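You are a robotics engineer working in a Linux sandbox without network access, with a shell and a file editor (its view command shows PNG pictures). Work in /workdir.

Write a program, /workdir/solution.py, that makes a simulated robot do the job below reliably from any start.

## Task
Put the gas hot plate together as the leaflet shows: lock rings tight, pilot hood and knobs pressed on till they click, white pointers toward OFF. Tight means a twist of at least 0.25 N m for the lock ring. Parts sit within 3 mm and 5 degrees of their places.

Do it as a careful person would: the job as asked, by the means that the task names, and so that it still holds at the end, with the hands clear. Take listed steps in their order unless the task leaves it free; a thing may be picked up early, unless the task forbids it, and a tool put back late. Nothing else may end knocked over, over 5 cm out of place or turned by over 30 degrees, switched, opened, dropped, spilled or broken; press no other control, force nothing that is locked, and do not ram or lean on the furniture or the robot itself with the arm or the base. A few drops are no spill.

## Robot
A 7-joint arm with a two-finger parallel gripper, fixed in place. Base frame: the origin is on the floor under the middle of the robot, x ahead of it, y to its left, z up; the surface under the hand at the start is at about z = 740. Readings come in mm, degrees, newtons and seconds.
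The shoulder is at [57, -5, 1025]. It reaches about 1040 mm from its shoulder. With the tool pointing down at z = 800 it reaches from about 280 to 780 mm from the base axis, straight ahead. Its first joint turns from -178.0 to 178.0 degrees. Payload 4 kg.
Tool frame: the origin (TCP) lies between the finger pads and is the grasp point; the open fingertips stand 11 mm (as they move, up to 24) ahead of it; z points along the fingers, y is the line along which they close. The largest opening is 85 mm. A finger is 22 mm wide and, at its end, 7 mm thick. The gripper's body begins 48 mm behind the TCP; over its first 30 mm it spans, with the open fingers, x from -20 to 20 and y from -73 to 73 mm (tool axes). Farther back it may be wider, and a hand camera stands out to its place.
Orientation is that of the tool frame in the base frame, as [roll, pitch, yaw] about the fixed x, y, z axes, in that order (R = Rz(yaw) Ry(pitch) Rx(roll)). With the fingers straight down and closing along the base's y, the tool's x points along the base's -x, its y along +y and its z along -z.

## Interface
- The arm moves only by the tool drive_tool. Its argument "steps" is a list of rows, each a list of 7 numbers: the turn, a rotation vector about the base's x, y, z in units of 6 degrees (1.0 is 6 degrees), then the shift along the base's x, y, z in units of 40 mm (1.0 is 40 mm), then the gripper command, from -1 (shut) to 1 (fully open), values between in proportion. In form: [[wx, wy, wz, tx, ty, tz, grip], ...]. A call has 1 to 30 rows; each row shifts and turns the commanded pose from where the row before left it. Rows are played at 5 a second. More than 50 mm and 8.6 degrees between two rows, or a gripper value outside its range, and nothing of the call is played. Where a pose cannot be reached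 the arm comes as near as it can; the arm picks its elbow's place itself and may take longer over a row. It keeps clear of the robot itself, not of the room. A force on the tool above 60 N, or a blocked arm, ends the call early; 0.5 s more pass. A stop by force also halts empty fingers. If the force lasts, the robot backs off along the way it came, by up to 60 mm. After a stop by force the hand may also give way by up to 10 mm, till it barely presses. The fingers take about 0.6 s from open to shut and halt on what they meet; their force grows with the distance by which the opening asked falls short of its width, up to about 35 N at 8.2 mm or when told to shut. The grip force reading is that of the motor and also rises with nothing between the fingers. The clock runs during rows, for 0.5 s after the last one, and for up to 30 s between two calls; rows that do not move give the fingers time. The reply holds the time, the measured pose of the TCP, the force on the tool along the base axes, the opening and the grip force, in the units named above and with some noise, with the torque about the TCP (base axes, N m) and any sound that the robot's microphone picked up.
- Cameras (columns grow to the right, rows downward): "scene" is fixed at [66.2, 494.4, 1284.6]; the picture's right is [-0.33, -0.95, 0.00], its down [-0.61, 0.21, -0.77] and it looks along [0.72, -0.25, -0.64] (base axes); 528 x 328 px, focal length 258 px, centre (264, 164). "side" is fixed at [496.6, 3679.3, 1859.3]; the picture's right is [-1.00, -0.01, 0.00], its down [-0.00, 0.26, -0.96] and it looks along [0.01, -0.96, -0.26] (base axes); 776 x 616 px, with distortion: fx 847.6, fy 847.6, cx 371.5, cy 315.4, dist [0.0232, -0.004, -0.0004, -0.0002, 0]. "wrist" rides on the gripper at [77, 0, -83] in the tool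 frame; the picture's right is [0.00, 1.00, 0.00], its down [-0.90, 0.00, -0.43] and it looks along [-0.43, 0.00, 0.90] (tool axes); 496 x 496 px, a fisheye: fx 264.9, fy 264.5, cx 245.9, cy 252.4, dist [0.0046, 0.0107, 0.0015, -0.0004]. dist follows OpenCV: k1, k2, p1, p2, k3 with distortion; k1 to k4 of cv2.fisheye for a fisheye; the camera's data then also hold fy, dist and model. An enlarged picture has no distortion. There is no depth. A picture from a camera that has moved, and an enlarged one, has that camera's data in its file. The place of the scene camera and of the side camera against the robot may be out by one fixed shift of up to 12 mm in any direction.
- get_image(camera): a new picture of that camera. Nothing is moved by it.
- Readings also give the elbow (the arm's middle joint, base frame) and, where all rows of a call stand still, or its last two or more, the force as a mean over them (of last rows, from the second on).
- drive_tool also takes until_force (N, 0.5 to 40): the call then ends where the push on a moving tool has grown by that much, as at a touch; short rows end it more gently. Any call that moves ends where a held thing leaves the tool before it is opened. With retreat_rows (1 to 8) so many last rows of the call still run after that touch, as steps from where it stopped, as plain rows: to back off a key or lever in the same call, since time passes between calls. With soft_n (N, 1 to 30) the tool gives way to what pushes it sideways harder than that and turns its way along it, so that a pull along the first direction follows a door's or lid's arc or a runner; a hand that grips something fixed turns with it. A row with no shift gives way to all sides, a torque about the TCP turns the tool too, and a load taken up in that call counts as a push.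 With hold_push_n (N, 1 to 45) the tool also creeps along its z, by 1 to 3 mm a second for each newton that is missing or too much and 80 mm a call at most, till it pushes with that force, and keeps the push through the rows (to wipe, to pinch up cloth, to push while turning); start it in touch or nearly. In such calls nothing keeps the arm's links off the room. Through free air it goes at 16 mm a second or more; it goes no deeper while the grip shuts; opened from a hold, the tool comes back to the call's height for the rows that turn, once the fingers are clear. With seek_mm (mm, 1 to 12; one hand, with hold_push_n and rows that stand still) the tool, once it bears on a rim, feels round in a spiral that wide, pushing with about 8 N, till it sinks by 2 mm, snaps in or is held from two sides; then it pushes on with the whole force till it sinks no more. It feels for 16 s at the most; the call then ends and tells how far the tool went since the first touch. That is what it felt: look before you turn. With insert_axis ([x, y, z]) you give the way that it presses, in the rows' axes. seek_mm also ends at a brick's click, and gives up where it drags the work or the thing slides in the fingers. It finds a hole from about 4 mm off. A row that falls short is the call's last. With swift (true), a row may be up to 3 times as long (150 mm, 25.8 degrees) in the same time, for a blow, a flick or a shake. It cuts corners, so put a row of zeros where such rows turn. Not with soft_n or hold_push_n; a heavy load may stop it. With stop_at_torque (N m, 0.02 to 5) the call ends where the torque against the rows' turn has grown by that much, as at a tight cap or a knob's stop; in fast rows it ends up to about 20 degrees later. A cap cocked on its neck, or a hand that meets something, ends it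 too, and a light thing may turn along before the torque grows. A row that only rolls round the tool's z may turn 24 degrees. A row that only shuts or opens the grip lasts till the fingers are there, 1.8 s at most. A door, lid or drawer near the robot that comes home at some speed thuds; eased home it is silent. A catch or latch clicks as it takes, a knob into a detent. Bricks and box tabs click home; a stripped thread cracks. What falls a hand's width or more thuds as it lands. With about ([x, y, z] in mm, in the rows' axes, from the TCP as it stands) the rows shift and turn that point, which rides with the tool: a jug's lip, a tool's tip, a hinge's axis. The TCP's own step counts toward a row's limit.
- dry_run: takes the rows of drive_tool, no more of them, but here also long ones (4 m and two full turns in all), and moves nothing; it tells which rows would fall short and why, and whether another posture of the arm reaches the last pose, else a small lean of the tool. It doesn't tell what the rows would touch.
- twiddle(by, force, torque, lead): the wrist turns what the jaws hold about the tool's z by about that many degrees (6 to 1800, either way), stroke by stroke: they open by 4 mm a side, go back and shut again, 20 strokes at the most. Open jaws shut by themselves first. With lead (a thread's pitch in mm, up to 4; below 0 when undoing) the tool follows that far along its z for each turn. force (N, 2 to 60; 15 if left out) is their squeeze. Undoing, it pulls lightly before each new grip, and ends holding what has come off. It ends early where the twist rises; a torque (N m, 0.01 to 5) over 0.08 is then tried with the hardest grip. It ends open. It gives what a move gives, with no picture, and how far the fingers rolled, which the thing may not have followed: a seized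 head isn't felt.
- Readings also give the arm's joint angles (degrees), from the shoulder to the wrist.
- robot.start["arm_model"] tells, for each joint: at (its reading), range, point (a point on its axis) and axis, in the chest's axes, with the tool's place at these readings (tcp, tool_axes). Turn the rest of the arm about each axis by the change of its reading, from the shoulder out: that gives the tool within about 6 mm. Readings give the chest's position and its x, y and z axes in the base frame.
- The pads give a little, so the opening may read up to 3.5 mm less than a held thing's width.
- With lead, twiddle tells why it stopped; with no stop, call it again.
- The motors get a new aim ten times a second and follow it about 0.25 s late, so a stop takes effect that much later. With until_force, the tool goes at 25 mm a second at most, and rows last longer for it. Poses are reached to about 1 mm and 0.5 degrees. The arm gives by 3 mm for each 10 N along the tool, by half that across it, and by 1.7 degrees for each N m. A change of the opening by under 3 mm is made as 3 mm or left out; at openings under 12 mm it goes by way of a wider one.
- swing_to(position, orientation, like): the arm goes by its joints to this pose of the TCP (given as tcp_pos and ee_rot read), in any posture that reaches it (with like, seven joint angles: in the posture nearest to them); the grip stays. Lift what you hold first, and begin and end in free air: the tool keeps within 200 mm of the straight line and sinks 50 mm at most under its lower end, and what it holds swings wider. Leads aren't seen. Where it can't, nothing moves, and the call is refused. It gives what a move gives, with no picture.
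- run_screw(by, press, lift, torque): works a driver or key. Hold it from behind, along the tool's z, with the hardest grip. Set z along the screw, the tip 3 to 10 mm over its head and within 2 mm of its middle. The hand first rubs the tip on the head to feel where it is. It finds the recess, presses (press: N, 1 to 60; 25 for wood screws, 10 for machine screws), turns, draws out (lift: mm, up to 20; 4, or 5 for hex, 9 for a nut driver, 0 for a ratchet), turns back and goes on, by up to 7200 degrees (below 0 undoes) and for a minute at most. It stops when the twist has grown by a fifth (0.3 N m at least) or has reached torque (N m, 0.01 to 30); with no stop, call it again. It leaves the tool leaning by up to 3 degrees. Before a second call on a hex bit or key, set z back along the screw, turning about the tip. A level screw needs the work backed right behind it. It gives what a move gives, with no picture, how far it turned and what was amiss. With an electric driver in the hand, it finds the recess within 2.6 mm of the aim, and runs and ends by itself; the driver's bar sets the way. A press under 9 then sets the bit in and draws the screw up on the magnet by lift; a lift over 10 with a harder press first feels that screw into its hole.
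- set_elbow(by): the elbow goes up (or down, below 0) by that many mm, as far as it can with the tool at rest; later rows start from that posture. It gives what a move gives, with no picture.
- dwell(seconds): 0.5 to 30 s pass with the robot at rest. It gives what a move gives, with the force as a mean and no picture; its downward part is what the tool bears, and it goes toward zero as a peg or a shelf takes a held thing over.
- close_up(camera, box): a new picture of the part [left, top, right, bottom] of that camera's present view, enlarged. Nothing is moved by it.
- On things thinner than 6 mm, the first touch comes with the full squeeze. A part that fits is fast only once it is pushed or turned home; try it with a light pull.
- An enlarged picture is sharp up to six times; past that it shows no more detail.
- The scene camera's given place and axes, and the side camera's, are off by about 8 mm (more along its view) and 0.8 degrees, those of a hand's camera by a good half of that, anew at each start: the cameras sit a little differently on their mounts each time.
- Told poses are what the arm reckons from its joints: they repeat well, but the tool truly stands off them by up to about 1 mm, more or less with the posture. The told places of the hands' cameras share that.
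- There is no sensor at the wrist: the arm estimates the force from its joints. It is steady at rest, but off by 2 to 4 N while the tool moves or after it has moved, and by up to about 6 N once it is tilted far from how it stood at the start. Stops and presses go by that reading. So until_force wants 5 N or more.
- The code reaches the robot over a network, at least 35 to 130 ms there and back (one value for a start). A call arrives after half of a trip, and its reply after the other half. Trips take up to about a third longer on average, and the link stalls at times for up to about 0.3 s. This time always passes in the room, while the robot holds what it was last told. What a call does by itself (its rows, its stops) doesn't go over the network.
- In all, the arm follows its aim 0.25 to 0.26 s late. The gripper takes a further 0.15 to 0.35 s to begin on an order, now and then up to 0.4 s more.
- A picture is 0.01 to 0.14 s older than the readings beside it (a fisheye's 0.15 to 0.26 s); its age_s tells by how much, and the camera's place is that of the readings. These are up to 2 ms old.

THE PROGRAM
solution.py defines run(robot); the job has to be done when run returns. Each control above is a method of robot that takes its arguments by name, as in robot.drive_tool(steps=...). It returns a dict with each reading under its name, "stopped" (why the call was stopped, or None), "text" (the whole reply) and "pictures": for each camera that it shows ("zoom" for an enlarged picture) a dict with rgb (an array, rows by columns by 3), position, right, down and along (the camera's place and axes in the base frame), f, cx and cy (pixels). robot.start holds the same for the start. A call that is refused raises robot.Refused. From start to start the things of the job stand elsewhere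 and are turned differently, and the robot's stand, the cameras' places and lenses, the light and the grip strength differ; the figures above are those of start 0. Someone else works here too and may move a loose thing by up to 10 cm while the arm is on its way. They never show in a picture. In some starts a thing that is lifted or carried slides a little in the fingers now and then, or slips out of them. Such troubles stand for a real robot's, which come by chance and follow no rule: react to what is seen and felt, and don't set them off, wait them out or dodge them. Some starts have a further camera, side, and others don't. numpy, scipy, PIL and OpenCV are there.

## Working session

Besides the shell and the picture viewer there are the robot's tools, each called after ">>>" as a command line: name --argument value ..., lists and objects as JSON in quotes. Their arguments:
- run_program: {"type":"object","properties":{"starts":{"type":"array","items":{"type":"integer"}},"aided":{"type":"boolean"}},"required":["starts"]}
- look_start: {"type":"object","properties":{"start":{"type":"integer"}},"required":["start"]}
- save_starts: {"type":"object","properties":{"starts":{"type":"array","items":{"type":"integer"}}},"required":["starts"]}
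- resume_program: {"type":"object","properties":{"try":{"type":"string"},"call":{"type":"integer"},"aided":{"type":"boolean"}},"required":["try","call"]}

Start 0 reads:
clock: 0.0
tcp_pos: [450.4, 94.3, 1045.3]
ee_rot: [-180.0, 0.0, 180.0]
ft_force: [0.0, 0.0, 0.0]
ft_torque: [0.0, 0.0, 0.0]
width: 85.3
gripper_force: 0.0
joint angles: [-30.1, 24.9, -64.4, 89.8, 22.8, 79.6, 143.7]
elbow: [203.9, -94.0, 1409.1]
chest position: [-0.0, 0.1, 1024.7]
chest axes: [[1.0, -0.0002, 0.0], [0.0002, 1.0, 0.0], [0.0, 0.0, 1.0]]
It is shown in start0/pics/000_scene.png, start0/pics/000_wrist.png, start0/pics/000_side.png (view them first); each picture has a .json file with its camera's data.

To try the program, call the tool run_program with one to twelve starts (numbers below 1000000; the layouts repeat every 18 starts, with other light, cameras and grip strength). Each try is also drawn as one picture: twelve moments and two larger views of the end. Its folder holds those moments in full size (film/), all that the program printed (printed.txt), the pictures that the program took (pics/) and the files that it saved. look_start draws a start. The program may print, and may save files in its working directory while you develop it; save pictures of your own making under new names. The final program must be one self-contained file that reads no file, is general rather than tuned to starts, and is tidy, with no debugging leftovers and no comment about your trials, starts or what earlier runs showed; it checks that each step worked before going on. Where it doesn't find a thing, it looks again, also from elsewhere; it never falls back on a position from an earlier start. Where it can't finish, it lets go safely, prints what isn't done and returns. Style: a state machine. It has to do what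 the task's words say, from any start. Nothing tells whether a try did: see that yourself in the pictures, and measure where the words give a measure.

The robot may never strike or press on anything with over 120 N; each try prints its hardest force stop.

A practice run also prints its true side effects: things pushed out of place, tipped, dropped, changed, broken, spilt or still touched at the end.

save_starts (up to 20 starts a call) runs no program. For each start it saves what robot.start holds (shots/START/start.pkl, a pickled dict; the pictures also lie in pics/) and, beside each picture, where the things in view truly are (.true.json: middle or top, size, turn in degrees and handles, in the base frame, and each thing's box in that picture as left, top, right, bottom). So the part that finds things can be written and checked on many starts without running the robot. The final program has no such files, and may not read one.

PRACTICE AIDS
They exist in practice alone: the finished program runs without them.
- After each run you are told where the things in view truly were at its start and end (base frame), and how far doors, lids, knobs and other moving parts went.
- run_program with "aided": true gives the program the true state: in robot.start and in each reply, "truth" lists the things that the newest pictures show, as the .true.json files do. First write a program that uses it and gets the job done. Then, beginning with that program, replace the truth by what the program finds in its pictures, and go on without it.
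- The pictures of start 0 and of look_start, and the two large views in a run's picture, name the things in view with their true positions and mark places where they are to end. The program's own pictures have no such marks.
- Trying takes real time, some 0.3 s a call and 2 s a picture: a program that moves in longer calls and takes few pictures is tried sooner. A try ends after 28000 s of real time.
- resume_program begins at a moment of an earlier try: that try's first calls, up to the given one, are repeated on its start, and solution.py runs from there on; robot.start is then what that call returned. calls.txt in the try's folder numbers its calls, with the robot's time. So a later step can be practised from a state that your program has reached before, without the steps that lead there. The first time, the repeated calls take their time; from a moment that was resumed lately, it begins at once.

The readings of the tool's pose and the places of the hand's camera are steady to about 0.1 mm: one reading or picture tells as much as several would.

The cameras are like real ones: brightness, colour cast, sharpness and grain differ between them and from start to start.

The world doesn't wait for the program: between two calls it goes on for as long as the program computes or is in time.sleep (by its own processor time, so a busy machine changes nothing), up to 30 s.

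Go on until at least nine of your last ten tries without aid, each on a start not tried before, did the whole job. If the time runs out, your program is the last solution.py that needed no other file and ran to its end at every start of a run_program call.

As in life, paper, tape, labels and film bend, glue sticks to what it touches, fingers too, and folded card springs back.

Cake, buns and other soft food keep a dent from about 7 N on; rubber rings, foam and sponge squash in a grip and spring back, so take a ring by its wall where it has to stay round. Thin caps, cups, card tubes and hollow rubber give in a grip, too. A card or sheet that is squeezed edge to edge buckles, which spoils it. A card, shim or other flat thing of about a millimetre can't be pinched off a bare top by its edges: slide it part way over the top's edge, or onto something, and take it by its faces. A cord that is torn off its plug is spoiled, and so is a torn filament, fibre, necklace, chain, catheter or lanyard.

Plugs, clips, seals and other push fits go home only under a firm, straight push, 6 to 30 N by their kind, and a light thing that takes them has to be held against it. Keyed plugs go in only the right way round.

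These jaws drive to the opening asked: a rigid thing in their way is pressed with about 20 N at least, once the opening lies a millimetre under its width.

```bash
cd /workdir; ls -laR . | head -50; for f in start0/pics/*.json; do echo $f; cat $f; echo; done; nproc; python3 -V; pip list 2>/dev/null | head -50
```

```text
.:
total 16
drwxr-xr-x  4 agent agent 4096 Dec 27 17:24 .
drwxr-xr-x 22 root  root  4096 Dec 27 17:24 ..
drwxr-xr-x  2 agent agent 4096 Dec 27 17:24 pics
drwxr-xr-x  3 agent agent 4096 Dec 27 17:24 start0

./pics:
total 8
drwxr-xr-x 2 agent agent 4096 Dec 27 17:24 .
drwxr-xr-x 4 agent agent 4096 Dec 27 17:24 ..

./start0:
total 12
drwxr-xr-x 3 agent agent 4096 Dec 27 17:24 .
drwxr-xr-x 4 agent agent 4096 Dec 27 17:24 ..
drwxr-xr-x 2 agent agent 4096 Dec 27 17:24 pics

./start0/pics:
total 1268
drwxr-xr-x 2 agent agent   4096 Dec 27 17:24 .
drwxr-xr-x 3 agent agent   4096 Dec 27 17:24 ..
-rw-r--r-- 1 agent agent    196 Jan  1  1970 000_scene.json
-rw-r--r-- 1 agent agent 237603 Jan  1  1970 000_scene.png
-rw-r--r-- 1 agent agent    277 Jan  1  1970 000_side.json
-rw-r--r-- 1 agent agent 688921 Jan  1  1970 000_side.png
-rw-r--r-- 1 agent agent    268 Jan  1  1970 000_wrist.json
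-rw-r--r-- 1 agent agent 340327 Jan  1  1970 000_wrist.png
start0/pics/000_scene.json
{"position": [66.2, 494.4, 1284.6], "right": [-0.3252, -0.9456, 0.0], "down": [-0.6087, 0.2094, -0.7653], "along": [0.7237, -0.2489, -0.6437], "f": 257.9, "cx": 264.0, "cy": 164.0, "age_s": 0.039}
start0/pics/000_side.json
{"position": [496.6, 3679.3, 1859.3], "right": [-0.9999, -0.0139, 0.0], "down": [-0.0037, 0.2636, -0.9646], "along": [0.0134, -0.9645, -0.2636], "f": 847.6, "cx": 371.5, "cy": 315.4, "fy": 847.6, "dist": [0.0232, -0.004, -0.0004, -0.0002, 0], "model": "radial", "age_s": 0.026}
start0/pics/000_wrist.json
{"position": [373.7, 93.7, 1129.3], "right": [0.0011, 1.0, -0.0005], "down": [0.9025, -0.0007, 0.4307], "along": [0.4307, -0.001, -0.9025], "f": 264.9, "cx": 245.9, "cy": 252.4, "fy": 264.5, "dist": [0.0046, 0.0107, 0.0015, -0.0004], "model": "fisheye", "age_s": 0.23}
2
Python 3.13.15
```

View /workdir/start0/pics/000_scene.png

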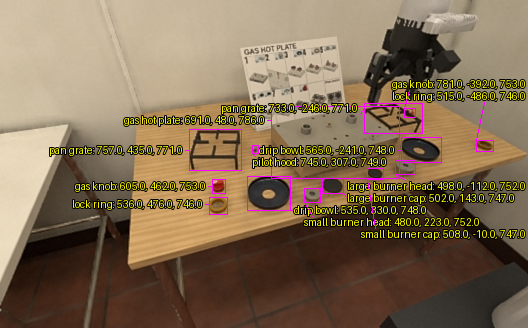

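View /workdir/start0/pics/000_wrist.png

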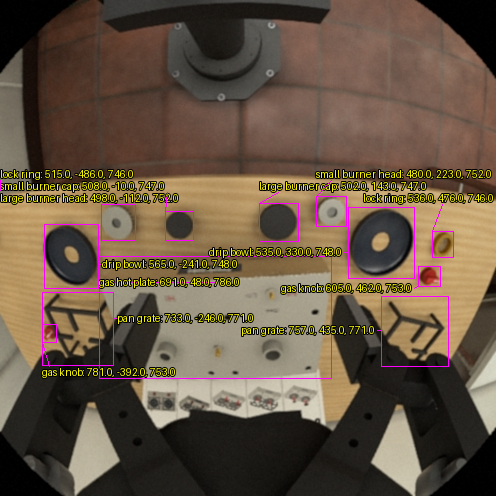

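View /workdir/start0/pics/000_side.png

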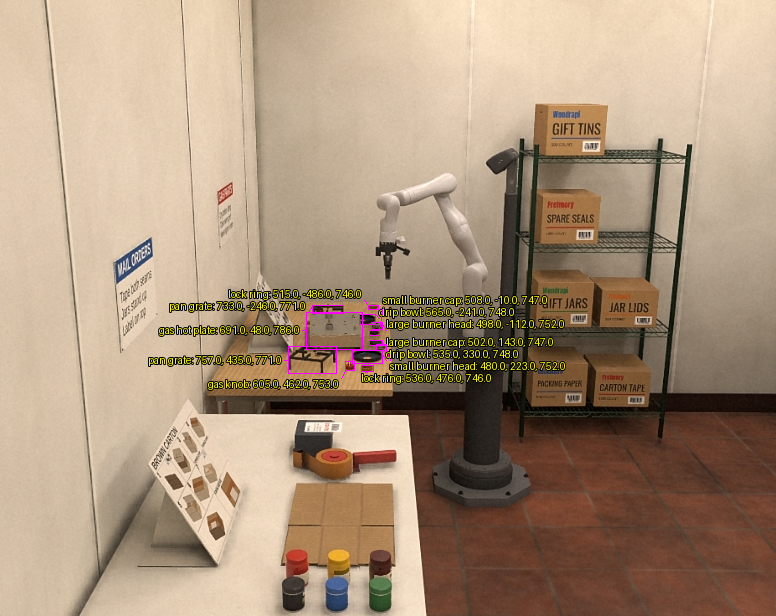

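```bash
cd /workdir; cat > solution.py <<'EOF'
import numpy as np
from PIL import Image
def run(robot):
    print({k:v for k,v in robot.start.items() if k not in('pictures',)})
    r=robot.close_up(camera="scene",box=[230,25,380,140])
    print(r['text'])
    r=robot.close_up(camera="scene",box=[235,35,305,100])
    r=robot.close_up(camera="scene",box=[290,35,360,100])
    r=robot.close_up(camera="scene",box=[240,75,310,135])
    r=robot.close_up(camera="scene",box=[295,70,365,130])
    r=robot.close_up(camera="scene",box=[260,100,410,190])
    r=robot.close_up(camera="wrist",box=[140,250,340,420])
    print({k:v for k,v in r['pictures']['zoom'].items() if k!='rgb'}, r['pictures']['zoom']['rgb'].shape)
EOF
```

```text
(no output)
```

>>> run_program --starts '[0]' --aided true

```text
start 0: the program ran to its end; ended at 1 s after 7 calls; force stops 0; side effects: none; picture: runs/001_start0/film.png
truly, at the start (base frame, mm): gas hot plate middle [691.0, 48.0, 786.0], turned -86.0 degrees; drip bowl middle [535.0, 330.0, 748.0], turned -87.0 degrees; large burner head middle [498.0, -112.0, 752.0], turned -151.0 degrees; large burner cap middle [502.0, 143.0, 747.0], turned -104.0 degrees; pan grate middle [757.0, 435.0, 771.0], turned -18.0 degrees; drip bowl middle [565.0, -241.0, 748.0], turned -174.0 degrees; small burner head middle [480.0, 223.0, 752.0], turned -89.0 degrees; small burner cap middle [508.0, -10.0, 747.0], turned -126.0 degrees; pan grate middle [733.0, -246.0, 771.0], turned -89.0 degrees; lock ring middle [536.0, 476.0, 746.0], turned 120.0 degrees; gas knob middle [605.0, 462.0, 753.0], turned -2.0 degrees; lock ring middle [515.0, -486.0, 746.0], turned -108.0 degrees; gas knob middle [781.0, -392.0, 753.0], turned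 37.0 degrees; pilot hood middle [745.0, 307.0, 749.0], turned 167.0 degrees
truly, at the end (base frame, mm): gas hot plate middle [691.0, 48.0, 786.0], turned -86.0 degrees; drip bowl middle [535.0, 330.0, 748.0], turned -87.0 degrees; large burner head middle [498.0, -112.0, 752.0], turned -151.0 degrees; large burner cap middle [502.0, 143.0, 747.0], turned -104.0 degrees; pan grate middle [757.0, 435.0, 771.0], turned -18.0 degrees; drip bowl middle [565.0, -241.0, 748.0], turned -174.0 degrees; small burner head middle [480.0, 223.0, 752.0], turned -89.0 degrees; small burner cap middle [508.0, -10.0, 747.0], turned -126.0 degrees; pan grate middle [733.0, -246.0, 771.0], turned -89.0 degrees; lock ring middle [536.0, 476.0, 746.0], turned 120.0 degrees; gas knob middle [605.0, 462.0, 753.0], turned -2.0 degrees; lock ring middle [515.0, -486.0, 746.0], turned -108.0 degrees; gas knob middle [781.0, -392.0, 753.0], turned 37.0 degrees; pilot hood middle [745.0, 307.0, 749.0], turned 167.0 degrees
 -104.0, 'tilt': 0, 'foot_top_z': [740.0, 755.0]}, {'name': 'pan grate', 'centre': [757.0, 435.0, 771.0], 'size': [148.0, 148.0, 62.0], 'yaw': -18.0, 'tilt': 0, 'foot_top_z': [740.0, 802.0]}, {'name': 'drip bowl', 'centre': [565.0, -241.0, 748.0], 'size': [122.0, 122.0, 17.0], 'yaw': -174.0, 'tilt': 0, 'foot_top_z': [740.0, 757.0]}, {'name': 'small burner head', 'centre': [480.0, 223.0, 752.0], 'size': [42.0, 42.0, 24.0], 'yaw': -89.0, 'tilt': 0, 'foot_top_z': [740.0, 764.0]}, {'name': 'small burner cap', 'centre': [508.0, -10.0, 747.0], 'size': [44.0, 44.0, 15.0], 'yaw': -126.0, 'tilt': 0, 'foot_top_z': [740.0, 755.0]}, {'name': 'pan grate', 'centre': [733.0, -246.0, 771.0], 'size': [148.0, 148.0, 62.0], 'yaw': -89.0, 'tilt': 0, 'foot_top_z': [740.0, 802.0]}, {'name': 'lock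 ring', 'centre': [536.0, 476.0, 746.0], 'size': [48.0, 48.0, 12.0], 'yaw': 120.0, 'tilt': 0, 'foot_top_z': [740.0, 752.0]}, {'name': 'gas knob', 'centre': [605.0, 462.0, 753.0], 'size': [36.0, 36.0, 27.0], 'yaw': -2.0, 'tilt': 0, 'foot_top_z': [740.0, 767.0]}, {'name': 'lock ring', 'centre': [515.0, -486.0, 746.0], 'size': [48.0, 48.0, 12.0], 'yaw': -108.0, 'tilt': 0, 'foot_top_z': [740.0, 752.0]}, {'name': 'gas knob', 'centre': [781.0, -392.0, 753.0], 'size': [36.0, 36.0, 27.0], 'yaw': 37.0, 'tilt': 0, 'foot_top_z': [740.0, 767.0]}, {'name': 'pilot hood', 'centre': [745.0, 307.0, 749.0], 'size': [18.0, 18.0, 22.0], 'yaw': 167.0, 'tilt': 90, 'foot_top_z': [740.0, 758.0]}], 'arm_model': {'at': [-30.11, 24.93, -64.4, 89.83, 22.76, 79.64, 143.66], 'range': [[-175.0, 175.0], [-126.0, 126.0], [-175.0, 175.0], [2.0, 145.0], [-175.0, 175.0], [-117.0, 117.0], [-175.0, 175.0]], 'point': [[60.0, 0.0, -128.4], [57.3, -4.7, 0.0], [130.8, -54.6, 190.8], [204.4, -94.1, 384.0], [366.4, 32.4, 349.0], [450.3, 94.3, 330.0], [450.3, 94.4, 162.6]], 'axis': [[0.0, 0.0, 1.0], [0.5016, 0.8651, 0.0], [-0.3646, 0.2114, -0.9068], [-0.4907, 0.7841, 0.3801], [-0.7925, -0.5829, 0.1794], [-0.5926, 0.8055, -0.0005], [-0.0007, 0.0001, 1.0]], 'slides': [False, False, False, False, False, False, False], 'tcp': [450.4, 94.4, 20.5], 'tool_axes': [[-1.0, 0.0, -0.0007], [0.0, 1.0, -0.0001], [0.0007, -0.0001, -1.0]]}}
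2.85 times; it has an f, cx and cy of its own
{'position': array([ 373.7,   93.8, 1129.3]), 'right': array([ 9.e-04,  1.e+00, -5.e-04]), 'down': array([ 9.025e-01, -5.000e-04,  4.307e-01]), 'along': array([ 4.307e-01, -9.000e-04, -9.025e-01]), 'f': 537.7, 'cx': 264.1, 'cy': 40.8, 'age_s': 0.225} (496, 496, 3)
```

>>> save_starts --starts '[0,1,2,3,4,5,6,7,8,9,10,11,12,13,14,15,16,17]'

```text
shots/0: start.pkl, pics/000_scene.true.json, pics/000_wrist.true.json, pics/000_side.true.json
shots/1: start.pkl, pics/000_scene.true.json, pics/000_wrist.true.json, pics/000_side.true.json
shots/2: start.pkl, pics/000_scene.true.json, pics/000_wrist.true.json, pics/000_side.true.json
shots/3: start.pkl, pics/000_scene.true.json, pics/000_wrist.true.json, pics/000_side.true.json
shots/4: start.pkl, pics/000_scene.true.json, pics/000_wrist.true.json
shots/5: start.pkl, pics/000_scene.true.json, pics/000_wrist.true.json, pics/000_side.true.json
shots/6: start.pkl, pics/000_scene.true.json, pics/000_wrist.true.json
shots/7: start.pkl, pics/000_scene.true.json, pics/000_wrist.true.json
shots/8: start.pkl, pics/000_scene.true.json, pics/000_wrist.true.json, pics/000_side.true.json
shots/9: start.pkl, pics/000_scene.true.json, pics/000_wrist.true.json
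shots/10: start.pkl, pics/000_scene.true.json, pics/000_wrist.true.json
shots/11: start.pkl, pics/000_scene.true.json, pics/000_wrist.true.json
shots/12: start.pkl, pics/000_scene.true.json, pics/000_wrist.true.json, pics/000_side.true.json
shots/13: start.pkl, pics/000_scene.true.json, pics/000_wrist.true.json, pics/000_side.true.json
shots/14: start.pkl, pics/000_scene.true.json, pics/000_wrist.true.json
shots/15: start.pkl, pics/000_scene.true.json, pics/000_wrist.true.json, pics/000_side.true.json
shots/16: start.pkl, pics/000_scene.true.json, pics/000_wrist.true.json
shots/17: start.pkl, pics/000_scene.true.json, pics/000_wrist.true.json
```

```bash
cd /workdir; ls -R runs; head -c 3000 runs/001_start0/printed.txt; cat runs/001_start0/calls.txt; cat shots/0/pics/000_scene.true.json; ls shots/0/pics
```

```text
runs:
001_start0

runs/001_start0:
calls.txt
film
film.png
pics
printed.txt
solution.py

runs/001_start0/film:
00_0s.png
01_0s.png
02_0s.png
03_0s.png
04_0s.png
05_0s.png
06_1s.png
07_1s.png
08_1s.png
09_1s.png
10_1s.png
11_1s.png

runs/001_start0/pics:
000_scene.json
000_scene.png
000_side.json
000_side.png
000_wrist.json
000_wrist.png
001_zoom.json
001_zoom.png
002_zoom.json
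002_zoom.png
003_zoom.json
003_zoom.png
004_zoom.json
004_zoom.png
005_zoom.json
005_zoom.png
006_zoom.json
006_zoom.png
007_zoom.json
007_zoom.png
{'stopped': None, 'text': 'clock: 0.0\ntcp_pos: [450.4, 94.3, 1045.3]\nee_rot: [-180.0, 0.0, 180.0]\nft_force: [0.0, 0.0, 0.0]\nft_torque: [0.0, 0.0, 0.0]\nwidth: 85.3\ngripper_force: 0.0\njoint angles: [-30.1, 24.9, -64.4, 89.8, 22.8, 79.6, 143.7]\nelbow: [203.9, -94.0, 1409.1]\nchest position: [-0.0, 0.1, 1024.7]\nchest axes: [[1.0, -0.0002, 0.0], [0.0002, 1.0, 0.0], [0.0, 0.0, 1.0]]', 'clock': 0.0, 'tcp_pos': [450.4, 94.3, 1045.3], 'ee_rot': [-180.0, 0.0, 180.0], 'ft_force': [0.0, 0.0, 0.0], 'ft_torque': [0.0, 0.0, 0.0], 'width': 85.3, 'gripper_force': 0.0, 'joint angles': [-30.1, 24.9, -64.4, 89.8, 22.8, 79.6, 143.7], 'elbow': [203.9, -94.0, 1409.1], 'chest position': [-0.0, 0.1, 1024.7], 'chest axes': [[1.0, -0.0002, 0.0], [0.0002, 1.0, 0.0], [0.0, 0.0, 1.0]], 'truth': [{'name': 'gas hot plate', 'centre': [691.0, 48.0, 786.0], 'size': [360.0, 244.0, 92.0], 'yaw': -86.0, 'tilt': 0, 'foot_top_z': [740.0, 832.0]}, {'name': 'drip bowl', 'centre': [535.0, 330.0, 748.0], 'size': [122.0, 122.0, 17.0], 'yaw': -87.0, 'tilt': 0, 'foot_top_z': [740.0, 757.0]}, {'name': 'large burner head', 'centre': [498.0, -112.0, 752.0], 'size': [56.0, 56.0, 24.0], 'yaw': -151.0, 'tilt': 0, 'foot_top_z': [740.0, 764.0]}, {'name': 'large burner cap', 'centre': [502.0, 143.0, 747.0], 'size': [58.0, 58.0, 15.0], 'yaw': -104.0, 'tilt': 0, 'foot_top_z': [740.0, 755.0]}, {'name': 'pan grate', 'centre': [757.0, 435.0, 771.0], 'size': [148.0, 148.0, 62.0], 'yaw': -18.0, 'tilt': 0, 'foot_top_z': [740.0, 802.0]}, {'name': 'drip bowl', 'centre': [565.0, -241.0, 748.0], 'size': [122.0, 122.0, 17.0], 'yaw': -174.0, 'tilt': 0, 'foot_top_z': [740.0, 757.0]}, {'name':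 'small burner head', 'centre': [480.0, 223.0, 752.0], 'size': [42.0, 42.0, 24.0], 'yaw': -89.0, 'tilt': 0, 'foot_top_z': [740.0, 764.0]}, {'name': 'small burner cap', 'centre': [508.0, -10.0, 747.0], 'size': [44.0, 44.0, 15.0], 'yaw': -126.0, 'tilt': 0, 'foot_top_z': [740.0, 755.0]}, {'name': 'pan grate', 'centre': [733.0, -246.0, 771.0], 'size': [148.0, 148.0, 62.0], 'yaw': -89.0, 'tilt': 0, 'foot_top_z': [740.0, 802.0]}, {'name': 'lock ring', 'centre': [536.0, 476.0, 746.0], 'size': [48.0, 48.0, 12.0], 'yaw': 120.0, 'tilt': 0, 'foot_top_z': [740.0, 752.0]}, {'name': 'gas knob', 'centre': [605.0, 462.0, 753.0], 'size': [36.0, 36.0, 27.0], 'yaw': -2.0, 'tilt': 0, 'foot_top_z': [740.0, 767.0]}, {'name': 'lock ring', 'centre': [515.0, -486.0, 746.0], 'size': [48.0, 48.0, 12.0], 'yaw': -108.0, 'tilt': 0, 'foot_top_z': [740.0, 752.0]}, {'name': 'gas knob', 'centre': [781.0, -392.0, 753.0], 'size': [36.0, 36.0, 27.0], 'yaw': 37.0, 'tilt': 0, 'foot_top_z': [740.0, 767.0]}, {'name': 'pilot hood', 'centre': [745.0, 307.0, 749.0], 'size': [18.0, 18.0, 22.0], 'yaw': 167.0, 'tilt': 90, 'foot_top_z': [740.0, 758.0]}], 'arm_model': {'at': [-30.11, 24.93, -64.4, 89.83, 22.76, 79.64, 143.66], 'range': [[-175.0, 175.0], [-126.0, 126.0], [-175.0, 175.0], [2.0, 145.0], [-175.0, 175.0], [-117.0, 117.0], [-175.0, 175.0]], 'point': [[60.0,1 0.1 s close_up
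2 0.3 s close_up
3 0.4 s close_up
4 0.5 s close_up
5 0.7 s close_up
6 1.1 s close_up
7 1.2 s close_up
{"time_s": 0.0, "things": [{"name": "gas hot plate", "centre": [691.0, 48.0, 786.0], "size": [360.0, 244.0, 92.0], "yaw": -86.0, "tilt": 0, "foot_top_z": [740.0, 832.0], "box": [271, 106, 399, 178]}, {"name": "drip bowl", "centre": [535.0, 330.0, 748.0], "size": [122.0, 122.0, 17.0], "yaw": -87.0, "tilt": 0, "foot_top_z": [740.0, 757.0], "box": [247, 176, 290, 210]}, {"name": "large burner head", "centre": [498.0, -112.0, 752.0], "size": [56.0, 56.0, 24.0], "yaw": -151.0, "tilt": 0, "foot_top_z": [740.0, 764.0], "box": [395, 160, 415, 174]}, {"name": "large burner cap", "centre": [502.0, 143.0, 747.0], "size": [58.0, 58.0, 15.0], "yaw": -104.0, "tilt": 0, "foot_top_z": [740.0, 755.0], "box": [322, 178, 343, 193]}, {"name": "pan grate", "centre": [757.0, 435.0, 771.0], "size": [148.0, 148.0, 62.0], "yaw": -18.0, "tilt": 0, "foot_top_z": [740.0, 802.0], "box": [189, 129, 241, 170]}, {"name": "drip bowl", "centre": [565.0, -241.0, 748.0], "size": [122.0, 122.0, 17.0], "yaw": -174.0, "tilt": 0, "foot_top_z": [740.0, 757.0], "box": [401, 137, 441, 162]}, {"name": "small burner head", "centre": [480.0, 223.0, 752.0], "size": [42.0, 42.0, 24.0], "yaw": -89.0, "tilt": 0, "foot_top_z": [740.0, 764.0], "box": [304, 188, 320, 202]}, {"name": "small burner cap", "centre": [508.0, -10.0, 747.0], "size": [44.0, 44.0, 15.0], "yaw": -126.0, "tilt": 0, "foot_top_z": [740.0, 755.0], "box": [367, 168, 383, 179]}, {"name": "pan grate", "centre": [733.0, -246.0, 771.0], "size": [148.0, 148.0, 62.0], "yaw": -89.0, "tilt": 0, "foot_top_z": [740.0, 802.0], "box": [364, 103, 422, 133]}, {"name": "lock ring", "centre": [536.0, 476.0, 746.0], "size": [48.0, 48.0, 12.0], "yaw": 120.0, "tilt": 0, "foot_top_z":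 [740.0, 752.0], "box": [209, 197, 227, 214]}, {"name": "gas knob", "centre": [605.0, 462.0, 753.0], "size": [36.0, 36.0, 27.0], "yaw": -2.0, "tilt": 0, "foot_top_z": [740.0, 767.0], "box": [212, 179, 225, 193]}, {"name": "lock ring", "centre": [515.0, -486.0, 746.0], "size": [48.0, 48.0, 12.0], "yaw": -108.0, "tilt": 0, "foot_top_z": [740.0, 752.0], "box": [476, 140, 493, 151]}, {"name": "gas knob", "centre": [781.0, -392.0, 753.0], "size": [36.0, 36.0, 27.0], "yaw": 37.0, "tilt": 0, "foot_top_z": [740.0, 767.0], "box": [404, 108, 415, 117]}, {"name": "pilot hood", "centre": [745.0, 307.0, 749.0], "size": [18.0, 18.0, 22.0], "yaw": 167.0, "tilt": 90, "foot_top_z": [740.0, 758.0], "box": [252, 145, 258, 153]}]}000_scene.json
000_scene.png
000_scene.true.json
000_side.json
000_side.png
000_side.true.json
000_wrist.json
000_wrist.png
000_wrist.true.json
```

View /workdir/runs/001_start0/pics/001_zoom.png

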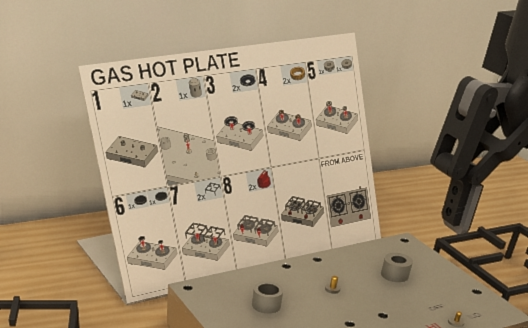

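View /workdir/runs/001_start0/pics/006_zoom.png

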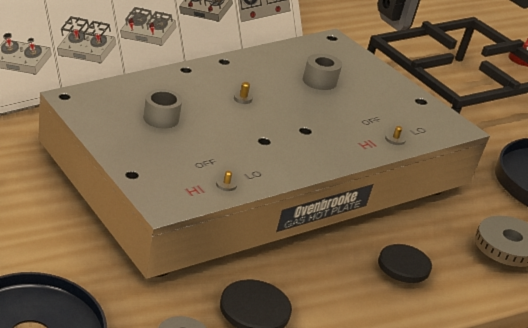

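View /workdir/runs/001_start0/film.png

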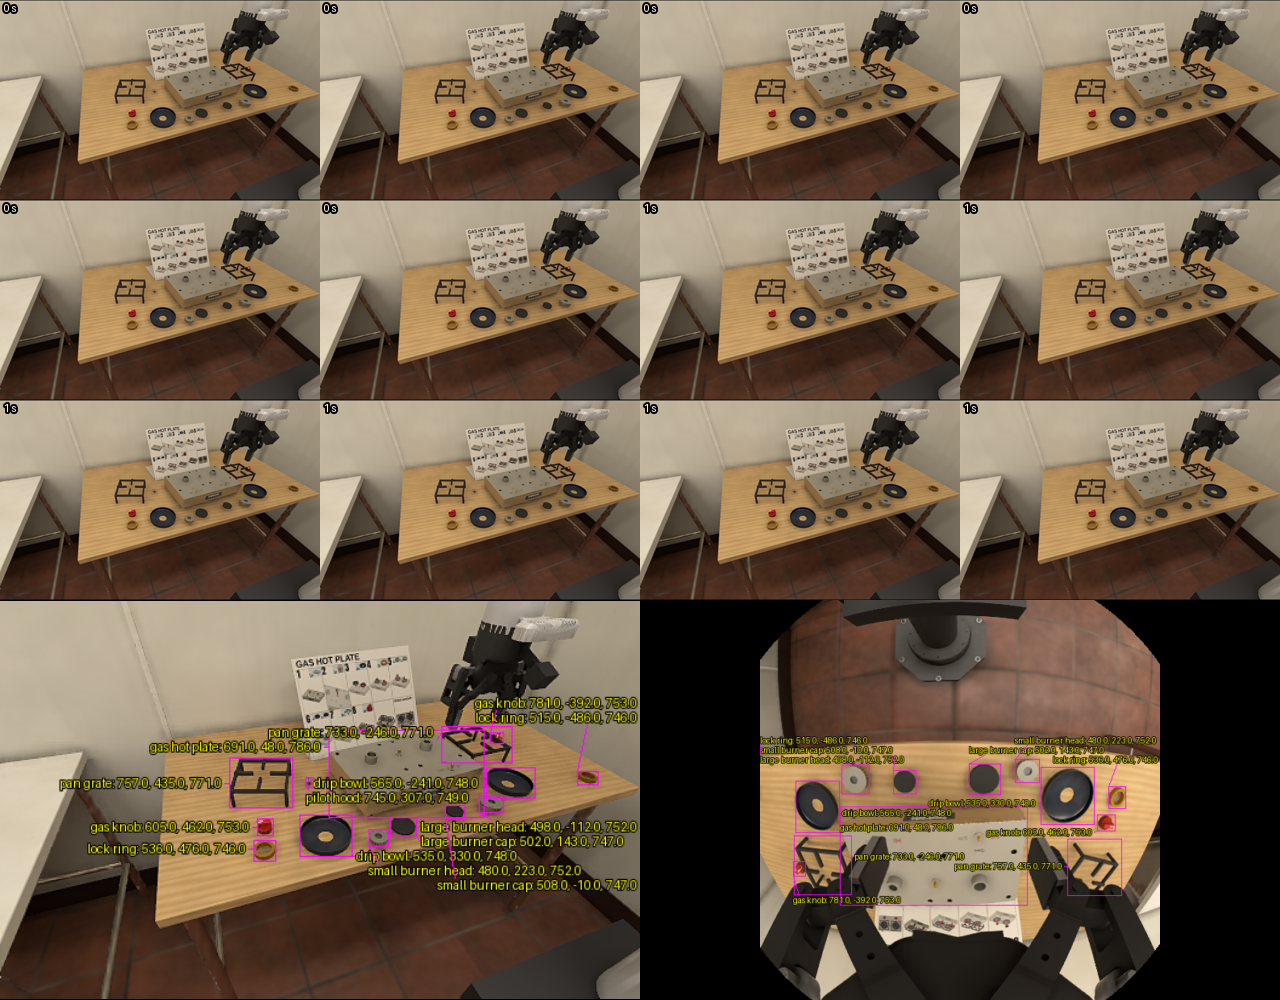

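```bash
cd /workdir; cat > /tmp/a.py <<'EOF'
import pickle, json, numpy as np
from PIL import Image
ims=[];ws=[]
for s in range(18):
    d=pickle.load(open(f'shots/{s}/start.pkl','rb'))
    t={}
    things=json.load(open(f'shots/{s}/pics/000_scene.true.json'))['things']
    print('---',s,d['tcp_pos'],d['ee_rot'],d['joint angles'],d['chest position'], {k:(np.round(v['position']).tolist(),v['rgb'].shape,v['f']) for k,v in d['pictures'].items()})
    for t in things: print('   ',t['name'],t['centre'],t['size'],t['yaw'],t['tilt'],t['foot_top_z'])
    ims.append(d['pictures']['scene']['rgb']); ws.append(d['pictures']['wrist']['rgb'])
for k in range(2):
    W=Image.new('RGB',(528*3,328*3))
    for i in range(9): W.paste(Image.fromarray(ims[k*9+i]),((i%3)*528,(i//3)*328))
    W.save(f'/tmp/scenes{k}.png')
    W=Image.new('RGB',(496*3,496*3))
    for i in range(9): W.paste(Image.fromarray(ws[k*9+i]),((i%3)*496,(i//3)*496))
    W.save(f'/tmp/wrists{k}.png')
EOF
python3 /tmp/a.py > /tmp/lay.txt; grep -e '---' /tmp/lay.txt; grep -e 'hot plate' -e pilot /tmp/lay.txt; grep -v 'tilt' /tmp/lay.txt | awk '{print $1,$2,$3}' | sort | uniq -c | sort -rn | head -5
```

```text
--- 0 [450.4, 94.3, 1045.3] [-180.0, 0.0, 180.0] [-30.1, 24.9, -64.4, 89.8, 22.8, 79.6, 143.7] [-0.0, 0.1, 1024.7] {'scene': ([66.0, 494.0, 1285.0], (328, 528, 3), 257.9), 'wrist': ([374.0, 94.0, 1129.0], (496, 496, 3), 264.9), 'side': ([497.0, 3679.0, 1859.0], (616, 776, 3), 847.6)}
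--- 1 [359.5, 286.7, 1014.7] [179.9, -0.1, 179.9] [40.3, 16.4, -4.2, 93.0, 1.2, 70.6, 135.2] [-0.1, 0.1, 1024.8] {'scene': ([62.0, -487.0, 1285.0], (328, 528, 3), 259.3), 'wrist': ([282.0, 286.0, 1099.0], (496, 496, 3), 264.9), 'side': ([489.0, 3553.0, 1866.0], (616, 776, 3), 847.6)}
--- 2 [444.2, 313.0, 1073.3] [-180.0, 0.0, -180.0] [34.2, 26.0, -8.3, 68.1, 3.6, 86.2, 138.1] [0.1, 0.1, 1024.7] {'scene': ([230.0, -487.0, 1284.0], (328, 528, 3), 214.5), 'wrist': ([368.0, 312.0, 1157.0], (496, 496, 3), 264.9), 'side': ([454.0, 3637.0, 2294.0], (616, 776, 3), 847.6)}
--- 3 [459.7, -9.7, 1067.1] [-180.0, 0.1, 179.9] [125.9, -44.0, 79.4, 89.9, 43.6, 97.4, 136.4] [0.0, 0.0, 1024.9] {'scene': ([231.0, 637.0, 1285.0], (328, 528, 3), 254.9), 'wrist': ([383.0, -9.0, 1151.0], (496, 496, 3), 264.9), 'side': ([-1636.0, 5831.0, 2223.0], (616, 776, 3), 847.6)}
--- 4 [459.3, 15.0, 1107.8] [179.8, -0.1, -179.9] [-46.2, 34.0, -87.3, 80.1, 34.0, 96.6, 144.1] [-0.1, 0.1, 1025.0] {'scene': ([237.0, 494.0, 1286.0], (328, 528, 3), 240.6), 'wrist': ([384.0, 15.0, 1192.0], (496, 496, 3), 264.9)}
--- 5 [440.1, 132.9, 1062.1] [-180.0, 0.0, 179.9] [-23.7, 23.9, -63.4, 87.1, 21.4, 82.2, 139.3] [0.0, 0.1, 1024.9] {'scene': ([58.0, 633.0, 1288.0], (328, 528, 3), 236.9), 'wrist': ([364.0, 134.0, 1146.0], (496, 496, 3), 264.9), 'side': ([-1796.0, 6221.0, 2190.0], (616, 776, 3), 847.6)}
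--- 6 [320.6, 329.7, 1036.6] [-180.0, 0.0, -180.0] [51.0, 16.2, -0.7, 89.1, 0.2, 74.7, 128.3] [-0.2, 0.1, 1024.8] {'scene': ([62.0, -487.0, 1286.0], (328, 528, 3), 262.3), 'wrist': ([243.0, 330.0, 1121.0], (496, 496, 3), 264.9)}
--- 7 [488.2, -238.1, 1019.7] [180.0, 0.0, -180.0] [-7.3, 28.2, 35.9, 78.5, -16.5, 78.5, -136.7] [-0.2, -0.0, 1025.0] {'scene': ([63.0, 491.0, 1444.0], (328, 528, 3), 266.2), 'wrist': ([412.0, -239.0, 1104.0], (496, 496, 3), 264.9)}
--- 8 [459.2, 26.9, 1083.2] [-180.0, 0.0, 179.9] [-44.9, 38.3, -91.5, 84.2, 38.5, 95.4, 137.2] [-0.1, -0.2, 1024.8] {'scene': ([58.0, -636.0, 1444.0], (328, 528, 3), 266.9), 'wrist': ([382.0, 27.0, 1167.0], (496, 496, 3), 264.9), 'side': ([864.0, 2964.0, 2010.0], (616, 776, 3), 847.6)}
--- 9 [235.6, 394.7, 1062.6] [180.0, 0.0, -179.9] [65.1, 17.0, -1.0, 83.1, 0.3, 79.9, 114.0] [-0.0, -0.0, 1024.9] {'scene': ([224.0, -485.0, 1444.0], (328, 528, 3), 202.1), 'wrist': ([159.0, 395.0, 1146.0], (496, 496, 3), 264.9)}
--- 10 [60.1, -455.8, 1065.6] [180.0, 0.0, 180.0] [-73.0, 20.7, 25.6, 78.8, -8.9, 82.5, -81.7] [0.0, -0.1, 1024.9] {'scene': ([398.0, -647.0, 1437.0], (328, 528, 3), 175.9), 'wrist': ([-17.0, -456.0, 1149.0], (496, 496, 3), 264.9)}
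--- 11 [280.2, 365.0, 1035.9] [-180.0, 0.0, -180.0] [57.2, 17.0, -2.1, 88.1, 0.7, 74.9, 120.5] [0.1, 0.0, 1024.7] {'scene': ([233.0, -492.0, 1284.0], (328, 528, 3), 175.9), 'wrist': ([203.0, 365.0, 1120.0], (496, 496, 3), 264.9)}
--- 12 [318.7, -277.5, 1103.6] [-180.0, 0.0, 180.0] [-45.7, 9.0, 1.8, 86.0, -0.3, 85.0, -132.5] [0.2, -0.1, 1024.9] {'scene': ([411.0, -492.0, 1281.0], (328, 528, 3), 175.9), 'wrist': ([242.0, -277.0, 1188.0], (496, 496, 3), 264.9), 'side': ([707.0, 3138.0, 1884.0], (616, 776, 3), 847.6)}
--- 13 [325.7, 324.7, 1042.3] [179.9, 0.0, -180.0] [50.4, 15.8, -0.1, 88.5, 0.0, 75.6, 129.5] [0.1, 0.1, 1024.8] {'scene': ([219.0, -629.0, 1450.0], (328, 528, 3), 258.1), 'wrist': ([249.0, 324.0, 1126.0], (496, 496, 3), 264.9), 'side': ([-1094.0, 2413.0, 1896.0], (616, 776, 3), 847.6)}
--- 14 [446.7, -108.6, 1115.9] [-179.9, -0.1, -179.8] [-1.7, 12.0, 18.3, 80.5, -3.6, 88.2, -160.0] [-0.2, 0.1, 1024.8] {'scene': ([56.0, -488.0, 1442.0], (328, 528, 3), 232.3), 'wrist': ([371.0, -109.0, 1200.0], (496, 496, 3), 264.9)}
--- 15 [456.5, -56.4, 1088.7] [180.0, 0.1, 179.9] [119.7, -43.1, 78.3, 86.5, 43.0, 100.5, 144.1] [-0.2, 0.3, 1024.8] {'scene': ([47.0, -635.0, 1443.0], (328, 528, 3), 191.1), 'wrist': ([379.0, -56.0, 1172.0], (496, 496, 3), 264.9), 'side': ([140.0, 4106.0, 2077.0], (616, 776, 3), 847.6)}
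--- 16 [286.9, 243.0, 1116.7] [-180.0, 0.0, 180.0] [46.5, 2.6, -0.3, 90.9, 0.0, 86.6, 133.2] [0.0, 0.0, 1024.9] {'scene': ([59.0, -635.0, 1446.0], (328, 528, 3), 270.2), 'wrist': ([211.0, 243.0, 1200.0], (496, 496, 3), 264.9)}
--- 17 [506.4, -120.2, 1063.8] [-180.0, 0.0, 180.0] [4.8, 22.2, 30.7, 77.8, -11.2, 83.0, -154.7] [0.1, 0.0, 1024.8] {'scene': ([58.0, -483.0, 1287.0], (328, 528, 3), 252.4), 'wrist': ([430.0, -120.0, 1148.0], (496, 496, 3), 264.9)}
    gas hot plate [691.0, 48.0, 786.0] [360.0, 244.0, 92.0] -86.0 0 [740.0, 832.0]
    pilot hood [745.0, 307.0, 749.0] [18.0, 18.0, 22.0] 167.0 90 [740.0, 758.0]
    gas hot plate [602.0, -4.0, 786.0] [360.0, 244.0, 92.0] -90.0 0 [740.0, 832.0]
    pilot hood [400.0, -71.0, 749.0] [18.0, 18.0, 22.0] 96.0 90 [740.0, 758.0]
    gas hot plate [720.0, -11.0, 786.0] [360.0, 244.0, 92.0] -93.0 0 [740.0, 832.0]
    pilot hood [559.0, 58.0, 749.0] [18.0, 18.0, 22.0] -115.0 90 [740.0, 758.0]
    gas hot plate [688.0, 56.0, 786.0] [360.0, 244.0, 92.0] -84.0 0 [740.0, 832.0]
    pilot hood [518.0, 164.0, 749.0] [18.0, 18.0, 22.0] 85.0 90 [740.0, 758.0]
    gas hot plate [741.0, -15.0, 786.0] [360.0, 244.0, 92.0] 86.0 0 [740.0, 832.0]
    pilot hood [474.0, -193.0, 749.0] [18.0, 18.0, 22.0] 52.0 90 [740.0, 758.0]
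    gas hot plate [676.0, -13.0, 786.0] [360.0, 244.0, 92.0] -93.0 0 [740.0, 832.0]
    pilot hood [423.0, -22.0, 749.0] [18.0, 18.0, 22.0] -179.0 90 [740.0, 758.0]
    gas hot plate [733.0, -35.0, 786.0] [360.0, 244.0, 92.0] -85.0 0 [740.0, 832.0]
    pilot hood [484.0, -38.0, 749.0] [18.0, 18.0, 22.0] -3.0 90 [740.0, 758.0]
    gas hot plate [627.0, 59.0, 786.0] [360.0, 244.0, 92.0] -91.0 0 [740.0, 832.0]
    pilot hood [427.0, 77.0, 749.0] [18.0, 18.0, 22.0] 125.0 90 [740.0, 758.0]
    gas hot plate [654.0, 118.0, 786.0] [360.0, 244.0, 92.0] 94.0 0 [740.0, 832.0]
    pilot hood [428.0, -12.0, 749.0] [18.0, 18.0, 22.0] 149.0 90 [740.0, 758.0]
    gas hot plate [715.0, 115.0, 786.0] [360.0, 244.0, 92.0] -96.0 0 [740.0, 832.0]
    gas hot plate [488.0, -438.0, 786.0] [360.0, 244.0, 92.0] -140.0 0 [740.0, 832.0]
    pilot hood [332.0, -291.0, 749.0] [18.0, 18.0, 22.0] -13.0 90 [740.0, 758.0]
    gas hot plate [660.0, 40.0, 786.0] [360.0, 244.0, 92.0] -90.0 0 [740.0, 832.0]
    pilot hood [537.0, -172.0, 749.0] [18.0, 18.0, 22.0] -50.0 90 [740.0, 758.0]
    gas hot plate [608.0, -65.0, 786.0] [360.0, 244.0, 92.0] -97.0 0 [740.0, 832.0]
    pilot hood [426.0, 137.0, 749.0] [18.0, 18.0, 22.0] -104.0 90 [740.0, 758.0]
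    gas hot plate [614.0, 311.0, 786.0] [360.0, 244.0, 92.0] -51.0 0 [740.0, 832.0]
    pilot hood [277.0, 287.0, 749.0] [18.0, 18.0, 22.0] -115.0 90 [740.0, 758.0]
    gas hot plate [611.0, -52.0, 786.0] [360.0, 244.0, 92.0] -89.0 0 [740.0, 832.0]
    pilot hood [522.0, 168.0, 749.0] [18.0, 18.0, 22.0] 136.0 90 [740.0, 758.0]
    gas hot plate [595.0, 26.0, 786.0] [360.0, 244.0, 92.0] 91.0 0 [740.0, 832.0]
    pilot hood [363.0, -8.0, 749.0] [18.0, 18.0, 22.0] 6.0 90 [740.0, 758.0]
    gas hot plate [731.0, 111.0, 786.0] [360.0, 244.0, 92.0] -86.0 0 [740.0, 832.0]
    pilot hood [511.0, 60.0, 749.0] [18.0, 18.0, 22.0] -3.0 90 [740.0, 758.0]
    gas hot plate [706.0, 105.0, 786.0] [360.0, 244.0, 92.0] -92.0 0 [740.0, 832.0]
    pilot hood [483.0, 359.0, 749.0] [18.0, 18.0, 22.0] -134.0 90 [740.0, 758.0]
     18 small burner head
     18 small burner cap
     18 large burner head
     18 large burner cap
     18 gas hot plate
```

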